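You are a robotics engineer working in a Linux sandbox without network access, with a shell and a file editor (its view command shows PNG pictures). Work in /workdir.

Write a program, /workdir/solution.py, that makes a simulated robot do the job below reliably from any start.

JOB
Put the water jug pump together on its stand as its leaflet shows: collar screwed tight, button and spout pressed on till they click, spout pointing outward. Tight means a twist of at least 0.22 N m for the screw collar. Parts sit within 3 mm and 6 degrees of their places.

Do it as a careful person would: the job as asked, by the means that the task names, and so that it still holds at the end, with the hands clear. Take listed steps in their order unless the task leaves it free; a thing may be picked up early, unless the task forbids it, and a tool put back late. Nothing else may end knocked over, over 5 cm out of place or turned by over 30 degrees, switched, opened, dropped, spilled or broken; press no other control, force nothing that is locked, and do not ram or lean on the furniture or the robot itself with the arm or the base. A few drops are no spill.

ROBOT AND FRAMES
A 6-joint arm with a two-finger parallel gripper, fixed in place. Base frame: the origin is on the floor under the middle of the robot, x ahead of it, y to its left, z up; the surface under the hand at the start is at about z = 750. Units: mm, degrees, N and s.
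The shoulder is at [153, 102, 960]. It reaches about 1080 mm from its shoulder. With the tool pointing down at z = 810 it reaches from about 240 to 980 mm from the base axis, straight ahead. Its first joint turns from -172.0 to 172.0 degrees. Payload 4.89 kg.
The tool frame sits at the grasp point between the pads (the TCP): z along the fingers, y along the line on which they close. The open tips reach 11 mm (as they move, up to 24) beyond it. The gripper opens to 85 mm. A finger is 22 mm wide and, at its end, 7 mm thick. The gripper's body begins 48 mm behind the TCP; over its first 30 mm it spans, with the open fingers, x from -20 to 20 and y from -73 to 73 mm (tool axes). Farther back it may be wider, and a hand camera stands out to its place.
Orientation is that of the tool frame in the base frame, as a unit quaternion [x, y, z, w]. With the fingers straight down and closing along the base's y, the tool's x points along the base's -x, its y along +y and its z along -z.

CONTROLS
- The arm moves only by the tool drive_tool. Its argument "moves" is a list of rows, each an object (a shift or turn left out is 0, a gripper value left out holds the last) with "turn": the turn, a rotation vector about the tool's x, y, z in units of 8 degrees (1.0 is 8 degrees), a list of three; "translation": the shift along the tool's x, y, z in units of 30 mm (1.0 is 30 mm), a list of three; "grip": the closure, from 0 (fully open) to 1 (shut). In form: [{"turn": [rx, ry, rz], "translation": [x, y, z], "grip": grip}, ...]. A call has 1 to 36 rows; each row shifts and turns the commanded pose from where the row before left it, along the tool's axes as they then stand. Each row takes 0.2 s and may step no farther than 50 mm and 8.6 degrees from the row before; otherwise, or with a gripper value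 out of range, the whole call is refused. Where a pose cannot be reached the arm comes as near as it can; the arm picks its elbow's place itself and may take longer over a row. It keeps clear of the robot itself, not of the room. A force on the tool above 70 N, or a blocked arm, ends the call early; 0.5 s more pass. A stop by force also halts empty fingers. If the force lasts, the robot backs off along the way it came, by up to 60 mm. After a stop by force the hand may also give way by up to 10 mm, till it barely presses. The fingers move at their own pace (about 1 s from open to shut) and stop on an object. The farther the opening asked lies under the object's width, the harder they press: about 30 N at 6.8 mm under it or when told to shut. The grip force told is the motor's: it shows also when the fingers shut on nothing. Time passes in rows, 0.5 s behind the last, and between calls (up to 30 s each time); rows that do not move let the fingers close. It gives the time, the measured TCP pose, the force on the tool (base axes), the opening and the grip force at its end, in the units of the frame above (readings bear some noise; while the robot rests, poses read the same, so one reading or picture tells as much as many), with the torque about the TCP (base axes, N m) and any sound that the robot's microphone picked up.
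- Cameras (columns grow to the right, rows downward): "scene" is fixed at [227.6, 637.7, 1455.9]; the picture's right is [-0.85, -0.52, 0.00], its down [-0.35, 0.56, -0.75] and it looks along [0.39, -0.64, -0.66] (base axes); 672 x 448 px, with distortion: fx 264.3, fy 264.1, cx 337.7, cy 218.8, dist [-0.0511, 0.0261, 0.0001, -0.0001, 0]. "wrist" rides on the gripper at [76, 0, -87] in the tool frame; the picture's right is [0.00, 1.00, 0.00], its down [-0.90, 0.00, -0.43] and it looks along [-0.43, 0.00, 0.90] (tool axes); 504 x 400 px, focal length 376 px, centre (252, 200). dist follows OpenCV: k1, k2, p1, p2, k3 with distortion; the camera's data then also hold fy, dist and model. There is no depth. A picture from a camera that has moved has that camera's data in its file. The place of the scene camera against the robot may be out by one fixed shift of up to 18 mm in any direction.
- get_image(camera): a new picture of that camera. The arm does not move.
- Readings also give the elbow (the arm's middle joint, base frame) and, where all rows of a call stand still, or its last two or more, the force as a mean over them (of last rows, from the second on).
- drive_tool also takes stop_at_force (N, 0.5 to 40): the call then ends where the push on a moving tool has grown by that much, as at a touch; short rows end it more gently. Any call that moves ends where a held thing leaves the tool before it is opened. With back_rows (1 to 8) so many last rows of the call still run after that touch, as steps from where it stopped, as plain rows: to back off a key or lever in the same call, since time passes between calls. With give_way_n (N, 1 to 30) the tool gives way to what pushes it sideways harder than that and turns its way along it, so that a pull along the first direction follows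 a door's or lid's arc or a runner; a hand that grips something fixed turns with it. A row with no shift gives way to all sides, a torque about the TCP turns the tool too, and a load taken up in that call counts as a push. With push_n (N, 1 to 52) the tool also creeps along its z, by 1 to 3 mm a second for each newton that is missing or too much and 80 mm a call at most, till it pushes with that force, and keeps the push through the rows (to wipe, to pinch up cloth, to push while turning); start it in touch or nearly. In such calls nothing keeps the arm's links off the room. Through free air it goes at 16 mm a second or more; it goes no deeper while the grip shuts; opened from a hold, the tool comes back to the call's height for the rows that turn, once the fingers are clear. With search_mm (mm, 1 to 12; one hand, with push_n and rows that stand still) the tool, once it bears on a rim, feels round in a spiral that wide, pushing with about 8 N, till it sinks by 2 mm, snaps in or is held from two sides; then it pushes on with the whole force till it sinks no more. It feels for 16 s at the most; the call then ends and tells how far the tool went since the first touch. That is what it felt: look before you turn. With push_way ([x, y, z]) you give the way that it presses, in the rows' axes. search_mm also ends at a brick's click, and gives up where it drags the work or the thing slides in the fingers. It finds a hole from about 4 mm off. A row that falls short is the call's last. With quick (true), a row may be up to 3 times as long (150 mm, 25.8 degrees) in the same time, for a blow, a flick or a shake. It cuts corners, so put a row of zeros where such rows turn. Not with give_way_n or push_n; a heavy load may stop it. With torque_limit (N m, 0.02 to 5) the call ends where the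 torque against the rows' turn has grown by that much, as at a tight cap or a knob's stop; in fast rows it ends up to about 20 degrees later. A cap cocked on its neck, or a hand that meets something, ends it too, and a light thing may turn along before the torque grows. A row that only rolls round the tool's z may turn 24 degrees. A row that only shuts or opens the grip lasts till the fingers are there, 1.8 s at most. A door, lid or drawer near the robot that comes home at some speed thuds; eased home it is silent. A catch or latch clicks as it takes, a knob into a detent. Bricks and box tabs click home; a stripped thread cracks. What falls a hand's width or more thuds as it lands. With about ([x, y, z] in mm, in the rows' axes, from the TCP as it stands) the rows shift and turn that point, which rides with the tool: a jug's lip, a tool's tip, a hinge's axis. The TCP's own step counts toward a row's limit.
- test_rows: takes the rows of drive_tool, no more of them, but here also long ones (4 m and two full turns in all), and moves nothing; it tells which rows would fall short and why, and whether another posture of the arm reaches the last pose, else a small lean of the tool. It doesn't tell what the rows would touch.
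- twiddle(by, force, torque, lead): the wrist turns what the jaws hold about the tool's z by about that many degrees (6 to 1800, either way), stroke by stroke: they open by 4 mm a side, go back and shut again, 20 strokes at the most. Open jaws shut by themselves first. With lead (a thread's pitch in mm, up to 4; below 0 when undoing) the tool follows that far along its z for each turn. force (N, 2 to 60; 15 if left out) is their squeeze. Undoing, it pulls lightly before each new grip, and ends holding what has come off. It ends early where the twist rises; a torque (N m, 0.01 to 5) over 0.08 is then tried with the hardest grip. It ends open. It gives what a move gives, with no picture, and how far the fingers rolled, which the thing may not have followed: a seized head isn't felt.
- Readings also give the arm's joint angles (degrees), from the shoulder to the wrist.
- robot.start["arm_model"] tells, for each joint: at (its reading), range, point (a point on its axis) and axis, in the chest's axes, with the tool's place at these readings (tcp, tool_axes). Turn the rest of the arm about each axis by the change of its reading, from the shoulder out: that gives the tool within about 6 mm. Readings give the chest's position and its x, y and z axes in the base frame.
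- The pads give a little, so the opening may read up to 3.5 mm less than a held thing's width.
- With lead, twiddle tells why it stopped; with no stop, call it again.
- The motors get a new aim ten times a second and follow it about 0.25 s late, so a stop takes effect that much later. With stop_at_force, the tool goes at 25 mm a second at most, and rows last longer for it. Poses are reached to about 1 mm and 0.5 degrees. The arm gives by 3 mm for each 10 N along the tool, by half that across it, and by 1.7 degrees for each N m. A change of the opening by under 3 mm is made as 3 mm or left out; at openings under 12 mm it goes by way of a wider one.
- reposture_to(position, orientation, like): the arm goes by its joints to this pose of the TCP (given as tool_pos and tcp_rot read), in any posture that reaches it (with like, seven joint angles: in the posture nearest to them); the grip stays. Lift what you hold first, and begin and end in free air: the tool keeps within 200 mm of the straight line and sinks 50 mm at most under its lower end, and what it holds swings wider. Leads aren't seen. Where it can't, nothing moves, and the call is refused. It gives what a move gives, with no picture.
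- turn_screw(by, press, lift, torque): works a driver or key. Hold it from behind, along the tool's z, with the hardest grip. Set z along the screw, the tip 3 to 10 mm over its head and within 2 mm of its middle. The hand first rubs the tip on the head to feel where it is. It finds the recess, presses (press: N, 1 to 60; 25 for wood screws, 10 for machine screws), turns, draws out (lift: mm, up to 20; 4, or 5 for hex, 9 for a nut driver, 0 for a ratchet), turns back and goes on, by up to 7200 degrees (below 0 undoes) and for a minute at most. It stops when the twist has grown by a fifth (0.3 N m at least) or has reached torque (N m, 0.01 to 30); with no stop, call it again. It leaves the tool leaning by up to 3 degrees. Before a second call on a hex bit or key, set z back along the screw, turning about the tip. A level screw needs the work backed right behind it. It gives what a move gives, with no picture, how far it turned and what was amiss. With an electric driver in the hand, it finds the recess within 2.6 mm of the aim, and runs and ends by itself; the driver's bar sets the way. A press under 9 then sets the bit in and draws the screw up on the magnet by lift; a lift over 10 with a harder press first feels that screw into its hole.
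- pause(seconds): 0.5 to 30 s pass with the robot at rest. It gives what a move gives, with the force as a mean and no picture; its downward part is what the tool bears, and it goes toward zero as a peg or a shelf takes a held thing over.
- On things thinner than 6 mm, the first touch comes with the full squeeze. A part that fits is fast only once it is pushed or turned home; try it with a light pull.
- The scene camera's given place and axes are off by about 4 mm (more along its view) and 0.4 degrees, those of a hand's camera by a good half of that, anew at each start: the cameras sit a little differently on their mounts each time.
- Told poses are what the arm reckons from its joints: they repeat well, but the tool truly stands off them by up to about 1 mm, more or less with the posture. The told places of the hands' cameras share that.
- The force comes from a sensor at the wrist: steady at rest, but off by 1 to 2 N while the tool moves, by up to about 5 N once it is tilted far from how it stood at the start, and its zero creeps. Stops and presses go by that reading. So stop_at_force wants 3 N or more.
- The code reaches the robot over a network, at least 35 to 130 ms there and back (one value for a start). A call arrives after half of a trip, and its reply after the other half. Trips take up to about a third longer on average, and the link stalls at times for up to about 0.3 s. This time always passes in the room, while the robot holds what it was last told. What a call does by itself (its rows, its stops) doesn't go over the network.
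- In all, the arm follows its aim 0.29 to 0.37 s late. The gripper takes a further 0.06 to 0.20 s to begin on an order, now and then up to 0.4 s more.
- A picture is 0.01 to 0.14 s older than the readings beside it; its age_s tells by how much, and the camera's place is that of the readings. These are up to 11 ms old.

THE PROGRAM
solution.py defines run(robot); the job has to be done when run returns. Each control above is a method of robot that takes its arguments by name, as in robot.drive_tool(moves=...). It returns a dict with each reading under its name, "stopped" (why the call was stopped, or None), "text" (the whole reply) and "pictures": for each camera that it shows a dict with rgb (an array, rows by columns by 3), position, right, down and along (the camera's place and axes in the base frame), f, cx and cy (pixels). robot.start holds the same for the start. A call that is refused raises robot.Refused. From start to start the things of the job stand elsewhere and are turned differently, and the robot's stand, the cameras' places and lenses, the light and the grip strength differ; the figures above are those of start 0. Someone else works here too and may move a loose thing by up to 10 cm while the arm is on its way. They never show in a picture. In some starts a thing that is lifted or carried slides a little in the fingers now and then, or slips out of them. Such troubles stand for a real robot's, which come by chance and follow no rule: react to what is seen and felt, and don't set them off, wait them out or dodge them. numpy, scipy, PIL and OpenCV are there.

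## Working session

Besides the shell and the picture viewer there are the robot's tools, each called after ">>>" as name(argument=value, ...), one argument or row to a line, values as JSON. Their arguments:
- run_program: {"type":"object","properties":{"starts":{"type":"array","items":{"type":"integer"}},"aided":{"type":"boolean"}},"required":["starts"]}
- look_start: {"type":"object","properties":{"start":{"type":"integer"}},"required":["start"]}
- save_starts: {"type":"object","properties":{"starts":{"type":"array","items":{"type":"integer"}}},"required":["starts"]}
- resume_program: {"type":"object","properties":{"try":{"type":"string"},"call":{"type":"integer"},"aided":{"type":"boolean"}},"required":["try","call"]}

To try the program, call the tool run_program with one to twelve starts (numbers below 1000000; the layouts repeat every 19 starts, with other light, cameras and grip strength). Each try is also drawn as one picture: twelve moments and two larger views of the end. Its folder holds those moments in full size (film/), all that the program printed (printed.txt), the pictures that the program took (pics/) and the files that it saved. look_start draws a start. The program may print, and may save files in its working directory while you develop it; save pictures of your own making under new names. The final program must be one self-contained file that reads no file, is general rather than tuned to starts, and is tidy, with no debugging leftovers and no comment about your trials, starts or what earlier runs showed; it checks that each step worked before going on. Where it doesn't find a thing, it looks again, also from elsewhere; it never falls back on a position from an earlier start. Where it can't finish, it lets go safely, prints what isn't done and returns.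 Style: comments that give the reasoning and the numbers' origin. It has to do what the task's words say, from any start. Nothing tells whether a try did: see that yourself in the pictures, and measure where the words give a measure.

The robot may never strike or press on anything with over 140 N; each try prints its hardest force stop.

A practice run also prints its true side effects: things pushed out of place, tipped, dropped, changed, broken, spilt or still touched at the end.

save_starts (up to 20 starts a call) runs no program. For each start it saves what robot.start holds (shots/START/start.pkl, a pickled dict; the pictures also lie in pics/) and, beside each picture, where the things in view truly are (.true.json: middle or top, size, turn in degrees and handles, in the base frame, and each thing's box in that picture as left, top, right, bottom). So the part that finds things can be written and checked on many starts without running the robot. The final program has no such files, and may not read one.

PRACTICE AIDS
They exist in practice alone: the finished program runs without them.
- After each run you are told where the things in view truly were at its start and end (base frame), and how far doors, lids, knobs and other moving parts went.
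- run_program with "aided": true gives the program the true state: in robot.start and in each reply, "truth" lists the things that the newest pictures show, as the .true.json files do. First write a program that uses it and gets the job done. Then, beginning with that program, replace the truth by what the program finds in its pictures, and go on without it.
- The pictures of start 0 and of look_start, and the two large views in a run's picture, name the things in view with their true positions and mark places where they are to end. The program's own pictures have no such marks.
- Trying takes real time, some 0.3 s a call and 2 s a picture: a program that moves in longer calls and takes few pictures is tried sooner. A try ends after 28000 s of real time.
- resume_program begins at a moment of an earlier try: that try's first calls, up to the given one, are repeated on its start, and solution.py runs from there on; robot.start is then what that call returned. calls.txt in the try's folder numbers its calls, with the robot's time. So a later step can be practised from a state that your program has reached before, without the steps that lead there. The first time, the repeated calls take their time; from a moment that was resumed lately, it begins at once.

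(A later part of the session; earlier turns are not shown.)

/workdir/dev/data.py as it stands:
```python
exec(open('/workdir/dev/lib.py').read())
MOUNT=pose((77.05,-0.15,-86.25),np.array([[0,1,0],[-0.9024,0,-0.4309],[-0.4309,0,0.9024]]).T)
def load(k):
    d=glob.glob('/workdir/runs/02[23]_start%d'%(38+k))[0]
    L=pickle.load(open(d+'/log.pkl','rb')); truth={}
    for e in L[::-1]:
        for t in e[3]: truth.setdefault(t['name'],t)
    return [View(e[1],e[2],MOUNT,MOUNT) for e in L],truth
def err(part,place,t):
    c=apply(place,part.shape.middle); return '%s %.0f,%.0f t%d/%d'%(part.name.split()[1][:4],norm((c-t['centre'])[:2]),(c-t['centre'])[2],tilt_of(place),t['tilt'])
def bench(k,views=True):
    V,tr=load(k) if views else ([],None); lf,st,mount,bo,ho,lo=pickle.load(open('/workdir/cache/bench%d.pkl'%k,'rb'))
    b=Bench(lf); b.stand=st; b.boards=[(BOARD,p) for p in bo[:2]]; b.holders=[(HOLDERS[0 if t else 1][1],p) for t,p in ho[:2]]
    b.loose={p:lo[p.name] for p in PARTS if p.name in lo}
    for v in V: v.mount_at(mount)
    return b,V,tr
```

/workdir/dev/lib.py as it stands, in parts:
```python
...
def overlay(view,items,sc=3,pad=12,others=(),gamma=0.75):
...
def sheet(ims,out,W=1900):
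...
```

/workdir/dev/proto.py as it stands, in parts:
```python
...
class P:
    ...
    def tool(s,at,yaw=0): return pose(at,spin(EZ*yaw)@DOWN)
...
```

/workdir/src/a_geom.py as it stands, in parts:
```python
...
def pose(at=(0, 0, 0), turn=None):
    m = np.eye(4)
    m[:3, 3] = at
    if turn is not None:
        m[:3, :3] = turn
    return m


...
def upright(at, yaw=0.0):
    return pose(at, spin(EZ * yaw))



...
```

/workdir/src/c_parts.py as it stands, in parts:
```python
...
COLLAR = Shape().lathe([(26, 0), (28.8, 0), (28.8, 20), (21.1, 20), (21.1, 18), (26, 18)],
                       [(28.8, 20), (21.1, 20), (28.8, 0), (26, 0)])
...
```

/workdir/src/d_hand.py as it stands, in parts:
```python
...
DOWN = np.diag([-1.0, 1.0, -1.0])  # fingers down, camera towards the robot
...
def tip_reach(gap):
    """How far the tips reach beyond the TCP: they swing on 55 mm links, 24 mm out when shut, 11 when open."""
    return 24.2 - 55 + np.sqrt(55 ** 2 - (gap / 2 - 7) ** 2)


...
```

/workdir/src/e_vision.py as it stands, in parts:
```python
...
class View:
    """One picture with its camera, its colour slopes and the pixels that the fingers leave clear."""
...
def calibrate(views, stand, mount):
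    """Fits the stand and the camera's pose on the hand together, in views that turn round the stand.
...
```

```bash
cd /workdir && head -120 runs/028_start14/printed.txt | cut -c1-220; ls runs/028_start14/pics | head -5
```

```text
   0   0    0 > explore 
  12   6    4   find_leaflet  [877.1  84.6 750. ] t0.0 y-90
  33  16    5   survey  10
  43  20   28 explore  stand [654.3  98.  749.9] t0.0 y-96 mount [-1.4  0.8 -6.4] boards 2 missing []
  43  20   28 > fit neck bung
  50  22   28   locate neck bung [685.  524.5 749.9] t0.8 y0 ERR [ 1.9 -0.6 -0.1] tilt 1/0
  59  23   29   pick neck bung gap 52.8 force 20 slant 0 pose [31. -0.  0.  6.]
  63  24   29   in_fingers [-0.1  0.   0.5] [-0.2 -0.4 -0. ] 0.86 ERR [ 0.6 -0.7  0.7] tilt 0/0
  65  25   29   in_fingers [ 0.1 -0.  -0.3] [-0.1 -0.  -0. ] 0.88 ERR [ 0.3 -0.7  0.2] tilt 0/0
  67  25   29   insert neck bung True at [ 0.1  0.1 62. ] t0.2 y136
  75  27   29   inspect neck bung 0.6 [ 0.2  0.4 57.6] t0.1 y-0 ERR [ 0.7 -1.6  0.5] tilt 0/0
  75  27   29 fit neck bung True
  75  27   29 > fit pump body
  80  29   31   locate pump body [571.  242.9 758.2] t0.3 y96 ERR [ 0.8 -1.2  0.7] tilt 0/0
  89  30   32   pick pump body gap 49.6 force 22 slant 0 pose [  12.    0.   -0. -144.]
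  94  31   33   in_fingers [-0.6  0.1  0.1] [-0.2 -0.  -0. ] 0.81 ERR [ 0.6 -1.2  0.6] tilt 1/1
  96  32   33   in_fingers [-0.  -0.   0.1] [-0.  0.  0.] 0.81 ERR [ 0.4 -1.4  1. ] tilt 0/0
  98  32   33   drive 5 False tcp [653.8  98.3 852.7] F [-0.7, 0.6, -0.5] T [-0.01, 0.05, -0.01] gap 49.6/23.6 stopped in row 14: the force on the tool changed by as much  []
  98  32   33   insert pump body True at [-0.2  0.4 44.5] t0.2 y-0
 106  34   34   inspect pump body 0.3 [ 0.5  1.  43.3] t0.1 y-0 ERR [ 0.1 -1.7 -0.3] tilt 0/0
 106  34   34 fit pump body True
 106  34   34 > fit riser tube
 113  36   34   locate riser tube [438.6 276.  750.8] t0.1 y-0 ERR [ 0.6 -0.9  0.8] tilt 0/0
 122  37   35   pick riser tube gap 12.0 force 23 slant 0 pose [19.  0.  0. -2.]
 126  38   35   in_fingers [ 0.2  0.1 -0.8] [-0.1  0.3  0. ] 0.83 ERR [-0.6 -0.7  2.2] tilt 0/0
 128  39   36   in_fingers [-0.2  0.   0.6] [-0. -0.  0.] 0.87 ERR [-0.  -1.2  1.5] tilt 0/0
 130  39   36   insert riser tube True at [ 0.8  1.4 51.3] t0.5 y87
 138  41   36   inspect riser tube 1.1 [-0.1  1.9 33.1] t1.0 y-0 ERR [ 0.8 -1.5  1. ] tilt 1/0
 138  41   36 fit riser tube True
 138  41   36 > fit valve ring
 145  43   36   locate valve ring [780.8 326.9 750.8] t0.6 y-0 ERR [ 0.8 -1.1  0.8] tilt 1/0
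 154  44   37   pick valve ring gap 21.6 force 25 slant 0 pose [15.  0.  0. 80.]
 158  45   37   in_fingers [0.  0.  0.1] [ 0.   0.1 -0. ] 0.80 ERR [-0.3 -1.1  1.5] tilt 0/0
 160  46   37   in_fingers [-0.1  0.   0. ] [ 0.  -0.3  0. ] 0.81 ERR [-0.6 -1.1  1.2] tilt 0/0
 162  46   37   insert valve ring True at [ 0.   0.9 96. ] t0.2 y90
 170  48   38   inspect valve ring 1.4 [-0.3  0.8 82.4] t1.8 y0 ERR [-0.1 -1.1  1.3] tilt 2/0
 170  48   38 fit valve ring True
 170  48   38 > fit pump spring
 177  50   38   locate pump spring [496.1 161.1 749.4] t1.5 y2 ERR [-0.1 -0.3 -0.1] tilt 2/0
 186  51   39   pick pump spring gap 29.6 force 30 slant 0 pose [ 3.  0.  0. -2.]
 190  52   39   in_fingers [ 0.6  0.1 -1.5] [ 0.2 -0.9  0. ] 0.62 ERR [-1.2 -0.4  2.3] tilt 1/0
 192  53   39   in_fingers [ 0.2  0.  -0.3] [-0.2  0.   0. ] 0.60 ERR [-0.7 -0.8  2.8] tilt 0/1
 194  53   39   drive 5 False tcp [655.6  97.4 897.8] F [0.1, -0.7, 0.5] T [0.1, 0.02, 0.0] gap 29.6/29.8 stopped in row 5: the force on the tool changed by as much a []
 198  54   39   in_fingers [ 0.4  0.1 -0.9] [-0.1 -0.6 -0. ] 0.52 ERR [-1.6 -0.7  3.8] tilt 1/4
 200  55   40   in_fingers [ 0.1  0.1 -0.3] [-0.2 -0.7 -0.1] 0.53 ERR [-1.8 -0.6  3.7] tilt 1/5
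 202  55   40   drive 5 False tcp [657.2  97.3 899.3] F [-0.1, -0.4, 1.2] T [0.04, -0.02, -0.01] gap 29.6/30.2 stopped in row 4: the force on the tool changed by as much a []
 206  56   40   in_fingers [-0.  -0.  -0.2] [-0.1 -0.8 -0. ] 0.56 ERR [-1.2 -0.4  3.8] tilt 1/5
 208  57   40   in_fingers [ 0.1  0.  -0.2] [ 0.2 -0.3  0.1] 0.54 ERR [-1.6 -1.1  4.4] tilt 0/6
 210  57   40   drive 5 False tcp [657.5  97.3 899.3] F [-0.1, -0.1, 1.5] T [0.0, -0.03, 0.01] gap 29.6/30.2 stopped in row 4: the force on the tool changed by as much a []
 214  58   41   in_fingers [-0.2 -0.   0.2] [-0.   0.3 -0. ] 0.53 ERR [-0.7 -0.4  3.6] tilt 0/6
 216  59   41   in_fingers [-0.1  0.   0. ] [ 0.1 -0.3 -0. ] 0.54 ERR [-1.7 -0.3  3.5] tilt 0/5
 218  59   41   drive 5 False tcp [657.6  97.1 899.2] F [-0.4, -0.4, 1.4] T [0.04, -0.03, -0.01] gap 29.6/29.7 stopped in row 4: the force on the tool changed by as much a []
 222  60   41   in_fingers [ 0.6 -0.1 -0.7] [-0.1 -0.8 -0.1] 0.56 ERR [-1.3 -0.4  4.6] tilt 1/5
 224  61   42   in_fingers [-0.1 -0.   0.1] [ 0.  -0.1 -0.1] 0.54 ERR [-1.8 -1.   4.9] tilt 0/5
 226  61   42   drive 5 False tcp [658.   97.1 899.3] F [-0.6, -0.2, 1.2] T [0.0, -0.06, 0.0] gap 29.6/29.6 stopped in row 3: the force on the tool changed by as much a []
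 230  62   42   in_fingers [0.1 0.  0.1] [ 0.  -0.7 -0. ] 0.55 ERR [-2.1 -0.9  4.5] tilt 1/4
 232  63   42   in_fingers [-0.3 -0.   0.2] [-0.  -0.2 -0.1] 0.56 ERR [-0.9 -0.9  4.4] tilt 0/5
 234  63   42   drive 5 False tcp [657.8  97.3 899.1] F [-0.2, -0.1, 1.4] T [-0.02, -0.02, 0.01] gap 29.6/29.9 stopped in row 3: the force on the tool changed by as much a []
 238  64   43   in_fingers [-0.   0.1  0.1] [-0.2 -0.7 -0.1] 0.56 ERR [-1.  -0.4  4. ] tilt 1/4
 240  65   43   in_fingers [-0.2 -0.1  0.1] [ 0.1  0.  -0. ] 0.55 ERR [-1.6 -0.3  3.9] tilt 0/5
 242  65   43   drive 5 False tcp [657.6  97.6 899. ] F [-0.5, -0.4, 1.9] T [0.06, -0.1, -0.01] gap 29.6/29.5 stopped in row 4: the force on the tool changed by as much a []
 243  65   43   insert pump spring False at [  0.3  -0.2 109.7] t0.4 y87
 243  65   43   > set_down 
 247  65   43     drive 4 False tcp [461.4 114.3 804.3] F [-0.6, 0.1, 1.2] T [-0.01, -0.09, 0.0] gap 29.6/30.1 stopped in row 9: the force on the tool changed by as much a []
 249  65   43   set_down  
 249  65   43 fit pump spring False
 249  65   43 > fit pump spring
 258  67   44   locate pump spring [458.5 114.4 749.5] t0.2 y-4 ERR [ 1.6 -0.6  0. ] tilt 0/0
 267  68   44   pick pump spring gap 29.6 force 30 slant 0 pose [-3. -0.  0. -4.]
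 271  69   44   in_fingers [-1.1  0.1  0.9] [0.4 0.4 0. ] 0.65 ERR [ 2.5 -0.7 -1.2] tilt 1/0
 273  70   45   in_fingers [-0.1  0.1  0. ] [-0.1 -0.3 -0.1] 0.64 ERR [ 2.8 -1.2 -0.8] tilt 0/0
 275  70   45   drive 5 False tcp [653.1  97.6 897.9] F [0.3, -0.2, 1.8] T [0.05, -0.03, 0.0] gap 29.6/29.8 stopped in row 5: the force on the tool changed by as much a []
 279  71   45   in_fingers [ 0.  -0.1 -0. ] [0.2 0.2 0. ] 0.65 ERR [ 2.1 -0.9 -0.5] tilt 0/0
 281  72   45   in_fingers [-0.1  0.1  0. ] [-0.  -0.2 -0. ] 0.64 ERR [ 2.5 -0.9 -0.9] tilt 0/0
 283  72   45   drive 5 False tcp [653.5  97.5 898.1] F [0.0, 0.1, 1.4] T [-0.01, -0.01, 0.0] gap 29.6/30.0 stopped in row 5: the force on the tool changed by as much a []
 287  73   46   in_fingers [ 0.1 -0.  -0. ] [0.  0.2 0. ] 0.65 ERR [ 2.  -1.2 -0.8] tilt 1/0
 289  74   46   in_fingers [-0.   0.1 -0. ] [-0.1 -0.2 -0.1] 0.64 ERR [ 2.6 -0.8 -0.8] tilt 0/1
 291  74   46   drive 5 False tcp [653.7  97.8 898. ] F [-0.4, -0.2, 1.2] T [0.03, -0.04, -0.01] gap 29.6/30.5 stopped in row 6: the force on the tool changed by as much a []
 295  75   46   in_fingers [ 0.  -0.   0.1] [-0.   0.2 -0. ] 0.64 ERR [ 2.1 -1.2 -1.3] tilt 0/0
 297  76   46   in_fingers [ 0.   0.  -0.1] [ 0.1 -0.1 -0. ] 0.63 ERR [ 2.4 -1.4 -0.8] tilt 0/1
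 299  76   47   drive 5 False tcp [653.6  97.1 897.8] F [0.0, 0.1, 1.6] T [-0.01, 0.03, 0.0] gap 29.6/29.1 stopped in row 5: the force on the tool changed by as much a []
 303  77   47   in_fingers [-0.1 -0.1  0.2] [ 0.2  0.2 -0. ] 0.65 ERR [ 2.2 -1.1 -1. ] tilt 1/0
 305  78   47   in_fingers [-0.   0.  -0.1] [-0.  -0.3 -0. ] 0.64 ERR [ 2.6 -1.1 -1.4] tilt 1/1
 307  78   47   drive 5 False tcp [652.7  97.6 897.9] F [0.0, -0.3, 1.1] T [0.05, 0.0, -0.01] gap 29.6/30.0 stopped in row 5: the force on the tool changed by as much a []
 311  79   47   in_fingers [ 0.1 -0.1 -0. ] [ 0.1  0.2 -0. ] 0.67 ERR [ 2.7 -1.  -0.4] tilt 0/1
 313  80   48   in_fingers [ 0.   0.1 -0.1] [-0.1 -0.2 -0.1] 0.65 ERR [ 2.9 -0.6 -0.6] tilt 0/1
 315  80   48   drive 5 False tcp [653.9  97.6 898. ] F [-0.2, 0.0, 1.3] T [0.02, -0.01, 0.0] gap 29.6/30.1 stopped in row 6: the force on the tool changed by as much a []
 319  81   48   in_fingers [ 0.  -0.1  0. ] [0.1 0.2 0. ] 0.66 ERR [ 1.9 -1.3 -0.9] tilt 0/0
 321  82   48   in_fingers [-0.1  0.   0.1] [-0.1 -0.2 -0. ] 0.64 ERR [ 2.3 -1.3 -1.3] tilt 0/0
 323  82   48   drive 5 False tcp [653.4  97.1 897.8] F [0.2, 0.0, 2.0] T [0.01, 0.06, 0.0] gap 29.6/29.8 stopped in row 5: the force on the tool changed by as much a []
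 324  82   48   insert pump spring False at [  0.5   0.2 104. ] t0.1 y98
 324  82   48   > set_down 
 328  82   49     drive 4 False tcp [458.  114.6 802.9] F [0.0, -0.3, 0.9] T [0.03, 0.02, 0.0] gap 29.1/29.8 stopped in row 9: the force on the tool changed by as much a []
 330  82   49   set_down  
 330  82   49 fit pump spring False
 330  82   49 > fit pump spring
 339  84   49   locate pump spring [458.7 115.3 750.8] t0.5 y3 ERR [ 1.6 -0.9  1.2] tilt 1/0
 348  85   49   pick pump spring gap 29.1 force 29 slant 0 pose [-3. -0. -0. -4.]
 352  86   50   in_fingers [ 1.3  0.1 -0.8] [-0.1 -0.3  0. ] 0.52 ERR [ 1.2 -1.7  3. ] tilt 0/0
 354  87   50   in_fingers [-0.5  0.3  1.4] [-0.   0.2  0.2] 0.62 ERR [ 0.7 -0.2  1.7] tilt 0/0
 356  87   50   drive 5 False tcp [655.1  97.5 899.9] F [-0.1, 0.0, 0.8] T [0.01, -0.04, 0.0] gap 29.1/29.3 stopped in row 4: the force on the tool changed by as much a []
 360  88   50   in_fingers [-1.1 -0.2  1.9] [-0.3  0.2 -0.1] 0.63 ERR [ 2.1 -1.  -0.6] tilt 0/0
 362  89   51   in_fingers [-0.2 -0.   0.2] [ 0.  -0.1 -0. ] 0.63 ERR [ 1.9 -1.4 -0.9] tilt 0/1
 364  89   51   drive 5 False tcp [654.2  97.7 899.9] F [-0.4, -0.2, 1.3] T [0.03, -0.03, -0.01] gap 29.1/28.8 stopped in row 5: the force on the tool changed by as much a []
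 368  90   51   in_fingers [-0.1 -0.1  0.1] [ 0.1  0.1 -0.1] 0.66 ERR [ 2.  -1.4 -1.4] tilt 0/0
 370  91   51   in_fingers [ 0.  -0.  -0.1] [ 0.2 -0.2 -0. ] 0.65 ERR [ 2.2 -1.3 -0.8] tilt 0/0
 372  91   51   drive 5 False tcp [653.6  97.4 900.1] F [0.0, 0.1, 1.0] T [-0.03, 0.02, 0.0] gap 29.1/29.0 stopped in row 5: the force on the tool changed by as much a []
 376  92   51   in_fingers [ 0.  -0.1  0. ] [ 0.1  0.2 -0. ] 0.67 ERR [ 2.6 -0.7 -1.2] tilt 0/0
 378  93   52   in_fingers [-0.  -0.1  0. ] [ 0.4 -0.1  0. ] 0.67 ERR [ 3.  -0.9 -0.9] tilt 1/0
 380  93   52   drive 5 False tcp [654.7  97.7 899.8] F [0.1, 0.1, 1.8] T [-0.04, 0.08, 0.0] gap 29.1/29.2 stopped in row 5: the force on the tool changed by as much a []
 384  94   52   in_fingers [-0.  -0.1  0.1] [0.1 0.1 0. ] 0.66 ERR [ 2.2 -1.3 -1.6] tilt 0/1
 386  95   52   in_fingers [-0.  -0.1  0. ] [ 0.2 -0.   0.1] 0.67 ERR [ 2.7 -1.4 -0.7] tilt 0/1
 388  95   52   drive 5 False tcp [654.2  97.3 899.9] F [-0.4, -0.1, 1.8] T [0.04, -0.03, 0.0] gap 29.1/28.9 stopped in row 5: the force on the tool changed by as much a []
 392  96   53   in_fingers [ 0.2  0.1 -0.2] [-0.2  0.1  0.1] 0.66 ERR [ 2.6 -1.4 -0.7] tilt 0/1
 394  97   53   in_fingers [-0. -0. -0.] [ 0.2 -0.1  0.1] 0.65 ERR [ 2.8 -1.5 -0.6] tilt 0/1
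 396  97   53   drive 5 False tcp [653.9  97.2 900. ] F [-0.5, 0.3, 1.5] T [-0.03, -0.05, 0.0] gap 29.1/29.2 stopped in row 5: the force on the tool changed by as much a []
 400  98   53   in_fingers [-0. -0.  0.] [-0.1  0.1  0.1] 0.66 ERR [ 2.  -1.3 -0.5] tilt 0/1
 402  99   53   in_fingers [ 0.   0.1 -0.1] [ 0.  -0.2  0. ] 0.64 ERR [ 2.7 -0.9 -1. ] tilt 0/1
 404  99   54   drive 5 False tcp [654.2  98.  899.9] F [-0.5, 0.0, 1.4] T [0.01, -0.08, -0.01] gap 29.1/30.0 stopped in row 5: the force on the tool changed by as much a []
 405  99   54   insert pump spring False at [ -0.4   0.  104.2] t0.2 y97
000_scene.json
000_scene.png
000_wrist.json
000_wrist.png
002_wrist.json
```

```bash
cd /workdir && grep -n "fit \|inspect\|insert\|pick\|locate" runs/028_start14/printed.txt | cut -c1-200 | sed -n '38,80p'; awk '/> fit pump bellows/{f=1} f' runs/028_start14/printed.txt | head -60 | cut -c1-220
```

```text
120: 405  99   54   insert pump spring False at [ -0.4   0.  104.2] t0.2 y97
124: 411  99   54 fit pump spring False
125: 411  99   54 > fit pump spring
126: 420 101   54   locate pump spring [459.3 114.4 749.1] t1.1 y-0 ERR [ 1.7 -0.6 -0.4] tilt 1/0
127: 429 102   55   pick pump spring gap 29.1 force 28 slant 0 pose [-3. -0. -0. -4.]
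131: 437 104   55   insert pump spring True at [ 0.5  0.6 78.5] t0.2 y97
132: 445 106   56   inspect pump spring -0.3 [ 0.3  0.  77.7] t0.6 y2 ERR [ 0.7 -0.7 -0.8] tilt 1/0
133: 445 106   56 fit pump spring True
134: 445 106   56 > fit pump bellows
135: 450 108   56   locate pump bellows [ 530.4 -227.1  758.3] t0.2 y-0 ERR [-0.5 -1.   0.3] tilt 0/0
136: 459 109   56   pick pump bellows gap 40.0 force 33 slant 0 pose [-41.   0.   0.   0.]
146: 483 115   58   insert pump bellows True at [ 1.1  1.8 95.2] t0.3 y85
147: 491 117   59   inspect pump bellows 0.6 [ 1.1  1.1 94.6] t0.3 y-0 ERR [ 0.6 -1.3  0.5] tilt 0/0
148: 491 117   59 fit pump bellows True
149: 491 117   59 > fit screw collar
150: 498 119   59   locate screw collar [ 418.4 -187.2  749.7] t1.0 y0 ERR [-0.4 -1.3 -0.3] tilt 1/0
151: 507 120   59   pick screw collar gap 58.4 force 33 slant 0 pose [-47.   0.   0.  -4.]
157: 521 124   60   insert screw collar True at [ 0.2  0.8 98.4] t0.4 y83
158: 530 126   60   inspect screw collar 10.7 [-0.1 -0.7 97.7] t4.9 y-0 ERR [-0.5 -1.2  3.6] tilt 5/0
170: 579 129   61   inspect screw collar None loose [ 0.8 -0.9 89. ] t5.6 y0ERR [-0.6 -1.   1.9] tilt 6/0
171: 579 129   61 fit screw collar False
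172: 579 129   61 > fit screw collar
174: 583 131   62   locate screw collar [653.2  97.4 838. ] t6.3 y-96 ERR [-0.8 -0.8  0.9] tilt 6/0
175: 602 134   63   pick screw collar gap 58.0 force 32 slant 30 pose [ -7.  29.   8. -14.]
197: 662 148   66   insert screw collar False at [  0.7   1.9 128.6] t0.2 y107
201: 664 148   66 ! fit screw collar Trouble('a move ended early (out of reach)')
203: 664 148   66 > fit screw collar
206: 665 148   66   ! insert screw collar Trouble('a move ended early (out of reach)')
207: 665 148   66 ! fit screw collar Trouble('a move ended early (out of reach)')
209: 665 148   66 > fit screw collar
231: 720 161   70   insert screw collar False at [-66.7 -15.6 183.9] t0.5 y88
235: 722 161   70 ! fit screw collar Trouble('a move ended early (out of reach)')
237: 722 161   70 > fit screw collar
240: 723 161   70   ! insert screw collar Trouble('a move ended early (out of reach)')
241: 723 161   70 ! fit screw collar Trouble('a move ended early (out of reach)')
243: 723 161   70 > fit screw collar
265: 772 173   74   insert screw collar False at [  0.6   1.4 184.4] t0.6 y100
269: 775 173   74 ! fit screw collar Trouble('a move ended early (out of reach)')
271: 775 173   74 > fit screw collar
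274: 776 173   75   ! insert screw collar Trouble('a move ended early (out of reach)')
275: 776 173   75 ! fit screw collar Trouble('a move ended early (out of reach)')
277: 776 173   75 > fit screw collar
299: 830 186   78   insert screw collar False at [  0.6   2.  127.6] t0.3 y81
 445 106   56 > fit pump bellows
 450 108   56   locate pump bellows [ 530.4 -227.1  758.3] t0.2 y-0 ERR [-0.5 -1.   0.3] tilt 0/0
 459 109   56   pick pump bellows gap 40.0 force 33 slant 0 pose [-41.   0.   0.   0.]
 463 110   57   in_fingers [-0.  -0.   0.4] [ 0.   0.8 -0. ] 0.71 ERR [-0.2 -1.4  0.4] tilt 1/0
 465 111   57   in_fingers [-0. -0.  0.] [-0.1  0.   0. ] 0.71 ERR [ 0.1 -0.9  0.7] tilt 0/0
 467 111   57   drive 5 False tcp [655.7  97.6 931.1] F [-0.3, 0.2, 1.4] T [-0.01, 0.0, 0.01] gap 40.0/32.4 stopped in row 6: the force on the tool changed by as much a []
 471 112   57   in_fingers [ 0.  -0.  -0.1] [-0.   0.1 -0. ] 0.69 ERR [-0.2 -0.9  0.8] tilt 0/1
 473 113   57   in_fingers [-0.  0.  0.] [ 0.  0. -0.] 0.70 ERR [-0.  -0.8  1.1] tilt 0/1
 475 113   57   drive 5 False tcp [655.3  97.7 931.2] F [0.1, -0.4, 1.6] T [0.04, 0.05, 0.01] gap 40.0/32.1 stopped in row 6: the force on the tool changed by as much a []
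 479 114   58   in_fingers [ 0.  0. -0.] [ 0.   0.1 -0. ] 0.70 ERR [ 0.  -1.2  1. ] tilt 0/1
 481 115   58   in_fingers [ 0. -0. -0.] [-0. -0.  0.] 0.70 ERR [ 0.1 -1.6  1.1] tilt 0/1
 483 115   58   drive 5 False tcp [655.3  96.6 888.1] F [0.1, -0.1, 0.9] T [0.02, 0.03, 0.0] gap 40.0/31.8 stopped in row 20: the force on the tool changed by as much  []
 483 115   58   insert pump bellows True at [ 1.1  1.8 95.2] t0.3 y85
 491 117   59   inspect pump bellows 0.6 [ 1.1  1.1 94.6] t0.3 y-0 ERR [ 0.6 -1.3  0.5] tilt 0/0
 491 117   59 fit pump bellows True
 491 117   59 > fit screw collar
 498 119   59   locate screw collar [ 418.4 -187.2  749.7] t1.0 y0 ERR [-0.4 -1.3 -0.3] tilt 1/0
 507 120   59   pick screw collar gap 58.4 force 33 slant 0 pose [-47.   0.   0.  -4.]
 511 121   59   in_fingers [ 1.   0.  -1.4] [ 0.   2.1 -0. ] 0.57 ERR [-1.  -0.8  2. ] tilt 2/0
 513 122   59   in_fingers [-0.1 -0.1  0.1] [ 0.2 -0.6 -0. ] 0.53 ERR [-0.8 -1.5  1.4] tilt 1/2
 513 122   60   line_up screw collar False False
 517 123   60   in_fingers [-0. -0. -0.] [ 0.1  0.  -0. ] 0.53 ERR [-0.  -0.8  1.7] tilt 0/1
 519 124   60   in_fingers [ 0.1  0.  -0.2] [-0.2  0.4  0. ] 0.55 ERR [-0.6 -1.   1.8] tilt 0/1
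 521 124   60   insert screw collar True at [ 0.2  0.8 98.4] t0.4 y83
 530 126   60   inspect screw collar 10.7 [-0.1 -0.7 97.7] t4.9 y-0 ERR [-0.5 -1.2  3.6] tilt 5/0
 530 126   60   > screw 
 537 127   61     drive 4 0.15 True tcp [654.4  97.2 864.3] F [-0.5, -0.5, 3.4] T [0.05, -0.19, 0.0] gap 58.9/32.0  []
 543 127   61     drive 4 0.15 True tcp [655.2  98.1 864.5] F [-1.0, 0.0, 5.2] T [0.08, -0.15, 0.03] gap 58.9/26.8  []
 549 127   61     drive 4 0.15 True tcp [655.9  98.1 864.5] F [-0.5, 0.2, 2.9] T [0.08, -0.11, 0.03] gap 58.9/26.3  []
 555 127   61     drive 4 0.15 True tcp [655.2  97.3 864.6] F [0.3, -0.2, 3.2] T [0.03, 0.07, 0.04] gap 58.9/26.2  []
 561 127   61     drive 4 0.15 True tcp [655.   96.9 863.8] F [-0.1, -0.3, 3.0] T [0.03, -0.03, 0.04] gap 58.9/27.0  []
 567 127   61     drive 4 0.15 False tcp [654.1  97.8 864.8] F [-3.4, -0.6, 2.1] T [0.1, 0.07, -0.23] gap 58.9/26.2 stopped in row 3: the torque grew by the amount asked; the c []
 568 127   61     drive  True tcp [655.2  97.8 865. ] F [-0.8, 0.2, 0.5] T [0.08, -0.03, -0.02] gap 58.9/26.1  []
 569 127   61     drive  True tcp [655.3  97.9 864.9] F [0.3, 0.0, 0.0] T [0.06, -0.01, 0.0] gap 58.9/26.1  []
 570 127   61     drive  True tcp [655.5  98.  864.9] F [0.5, -0.4, 0.3] T [0.07, 0.01, 0.61] gap 58.9/26.4  []
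 573 127   61   screw  True
 579 129   61   inspect screw collar None loose [ 0.8 -0.9 89. ] t5.6 y0ERR [-0.6 -1.   1.9] tilt 6/0
 579 129   61 fit screw collar False
 579 129   61 > fit screw collar
 583 131   62   find screw collar 0.00 
 583 131   62   locate screw collar [653.2  97.4 838. ] t6.3 y-96 ERR [-0.8 -0.8  0.9] tilt 6/0
 602 134   63   pick screw collar gap 58.0 force 32 slant 30 pose [ -7.  29.   8. -14.]
 606 135   63   in_fingers [ 0.2  0.1 -2.2] [ 0.   1.9 -0. ] 0.51 ERR [-2.  -1.4  2. ] tilt 2/0
 608 136   63   in_fingers [ 0.1 -0.  -0.3] [ 0.1  0.  -0.3] 0.52 ERR [-2.8 -1.2  2.2] tilt 0/2
 610 136   63   drive 5 False tcp [655.1  97.2 895.8] F [0.5, -1.3, 0.5] T [0.17, 0.21, 0.09] gap 58.0/32.6 stopped in row 12: the force on the tool changed by as much  []
 614 137   63   in_fingers [-0.   0.   0.2] [ 0.   1.4 -0. ] 0.52 ERR [-2.2 -1.8  1.7] tilt 1/1
 616 138   63   in_fingers [ 0.1 -0.  -0.1] [-0.   0.1  0. ] 0.51 ERR [-2.8 -1.8  1.8] tilt 0/2
 618 138   64   drive 5 False tcp [655.   97.1 896.4] F [0.3, -1.1, 1.3] T [0.15, 0.22, 0.07] gap 58.0/31.9 stopped in row 12: the force on the tool changed by as much  []
 622 139   64   in_fingers [-0.   0.  -0.1] [ 0.1  0.5 -0.2] 0.51 ERR [-2.8 -1.6  1.8] tilt 0/1
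 624 140   64   in_fingers [ 0.1 -0.  -0. ] [-0.   0.2  0. ] 0.50 ERR [-2.8 -1.5  1.3] tilt 0/2
 626 140   64   drive 5 False tcp [655.2  97.6 896. ] F [0.8, -1.2, 0.7] T [0.14, 0.19, 0.08] gap 58.0/31.9 stopped in row 12: the force on the tool changed by as much  []
 631 141   64   in_fingers [-0.   0.   0.1] [ 0.1  1.1 -0.2] 0.52 ERR [-2.1 -1.8  1.4] tilt 1/0
 633 142   64   in_fingers [-0.   0.   0.2] [ 0.  0. -0.] 0.54 ERR [-2.3 -1.9  1.1] tilt 0/2
 635 142   64   drive 5 False tcp [654.4  97.  895.8] F [0.7, -1.0, 0.2] T [0.12, 0.22, 0.09] gap 58.0/31.5 stopped in row 12: the force on the tool changed by as much  []
 639 143   65   in_fingers [-0.1 -0.  -0.7] [ 0.   0.4 -0.1] 0.51 ERR [-2.7 -1.3  2. ] tilt 1/1
 641 144   65   in_fingers [ 0.1  0.1 -0.1] [-0.   0.1  0.1] 0.51 ERR [-2.6 -1.2  1.8] tilt 0/1
 643 144   65   drive 5 False tcp [652.2  97.1 880.5] F [0.7, -0.8, -0.1] T [0.11, 0.19, 0.06] gap 58.0/32.1 stopped in row 17: the force on the tool changed by as much  []
 648 145   65   in_fingers [ 0.2 -0.1  0.3] [ 0.1  2.9 -0.5] 0.55 ERR [-3.  -1.6  1.9] tilt 3/2
 650 146   65   in_fingers [ 0.1  0.  -0.1] [-0.   0.   0.1] 0.57 ERR [-2.8 -2.   1.5] tilt 0/1
 652 146   65   drive 5 False tcp [652.7  96.7 881.3] F [1.0, -1.1, -0.3] T [0.14, 0.23, 0.1] gap 58.0/32.0 stopped in row 16: the force on the tool changed by as much  []
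```

View /workdir/runs/028_start14/film.png

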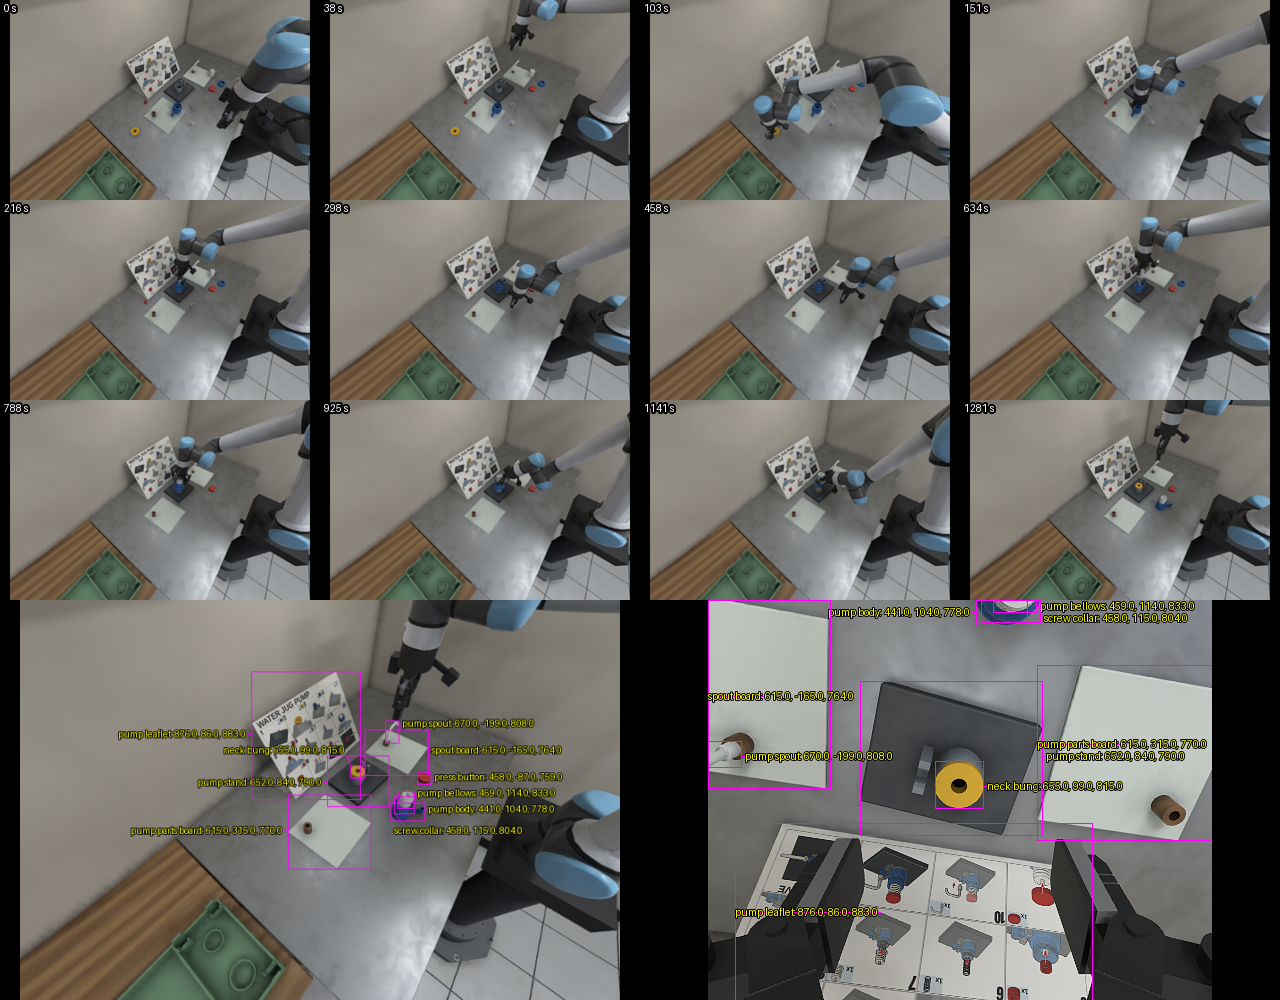

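```bash
cd /workdir && ls runs/028_start14/pics | sed -n '1,12p'; ls runs/028_start14/pics/*wrist.png | wc -l; head -5 runs/028_start14/calls.txt; cat runs/028_start14/pics/002_wrist.json | head -c 600; ls runs/028_start14; du -sh runs/028_start14; df -h /workdir | tail -1
```

```text
000_scene.json
000_scene.png
000_wrist.json
000_wrist.png
002_wrist.json
002_wrist.png
005_wrist.json
005_wrist.png
007_wrist.json
007_wrist.png
009_wrist.json
009_wrist.png
201
1 2.9 s drive_tool
2 3.0 s get_image
3 5.9 s drive_tool
4 6.0 s get_image
5 8.0 s drive_tool
{"position": [397.7, 394.6, 1084.0], "right": [-0.7608, 0.6491, -0.0], "down": [0.2378, 0.2788, 0.9305], "along": [0.6039, 0.7079, -0.3664], "f": 375.6, "cx": 252.0, "cy": 200.0, "age_s": 0.043}calls.txt
film
film.png
pics
printed.txt
solution.py
48M	runs/028_start14
/dev/vda        252G  2.2G   79G   3% /
```

```bash
cd /workdir && cat >> dev/data.py <<'E'
def pic(run,call,gap=85,shift=None,mount=None):
    f='/workdir/runs/%s/pics/%03d_wrist'%(run,call); p=json.load(open(f+'.json')); p['rgb']=cv2.imread(f+'.png')[:,:,::-1].copy()
    return View(p,gap,MOUNT,mount if mount is not None else pose(shift)@MOUNT if shift is not None else MOUNT)
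def calls(run): return sorted(int(os.path.basename(f).split('_')[0]) for f in glob.glob('/workdir/runs/%s/pics/*_wrist.png'%run))[1:]
E
cat > /tmp/t.py <<'E'
exec(open('/workdir/dev/data.py').read())
R='028_start14'; C=calls(R)
cal=[pic(R,c) for c in C[16:20]]
sh,st,mo=calibrate(cal,upright((654.3,98,750),-96),MOUNT); print(sh,(mo-MOUNT)[:3,3])
pickle.dump((st,mo),open('/tmp/m28.pkl','wb'))
ims=[]
for n,gap,T in ((118,85,upright((418.4,-187.2,750))),(119,85,upright((418.4,-187.2,750))),(120,77,upright((418.4,-187.2,750))),(121,58,None),(125,85,st@pose((.5,.5,94.5))),(126,85,st@pose((.5,.5,94.5))),(128,85,st@pose((.5,.5,87))),(129,85,st@pose((.5,.5,87)))):
    v=pic(R,C[n-1],gap,mount=mo)
    if T is None: T=v.tool@pose((0,0,tip_reach(58)+4),DOWN)
    ims.append(overlay(v,[(COLLAR,T)],sc=4 if gap>60 else 3))
sheet(ims,'/workdir/pics/a.png')
E
python3 /tmp/t.py
```

```text
0.7752290406068839 [-1.43  0.81 -6.34]
```

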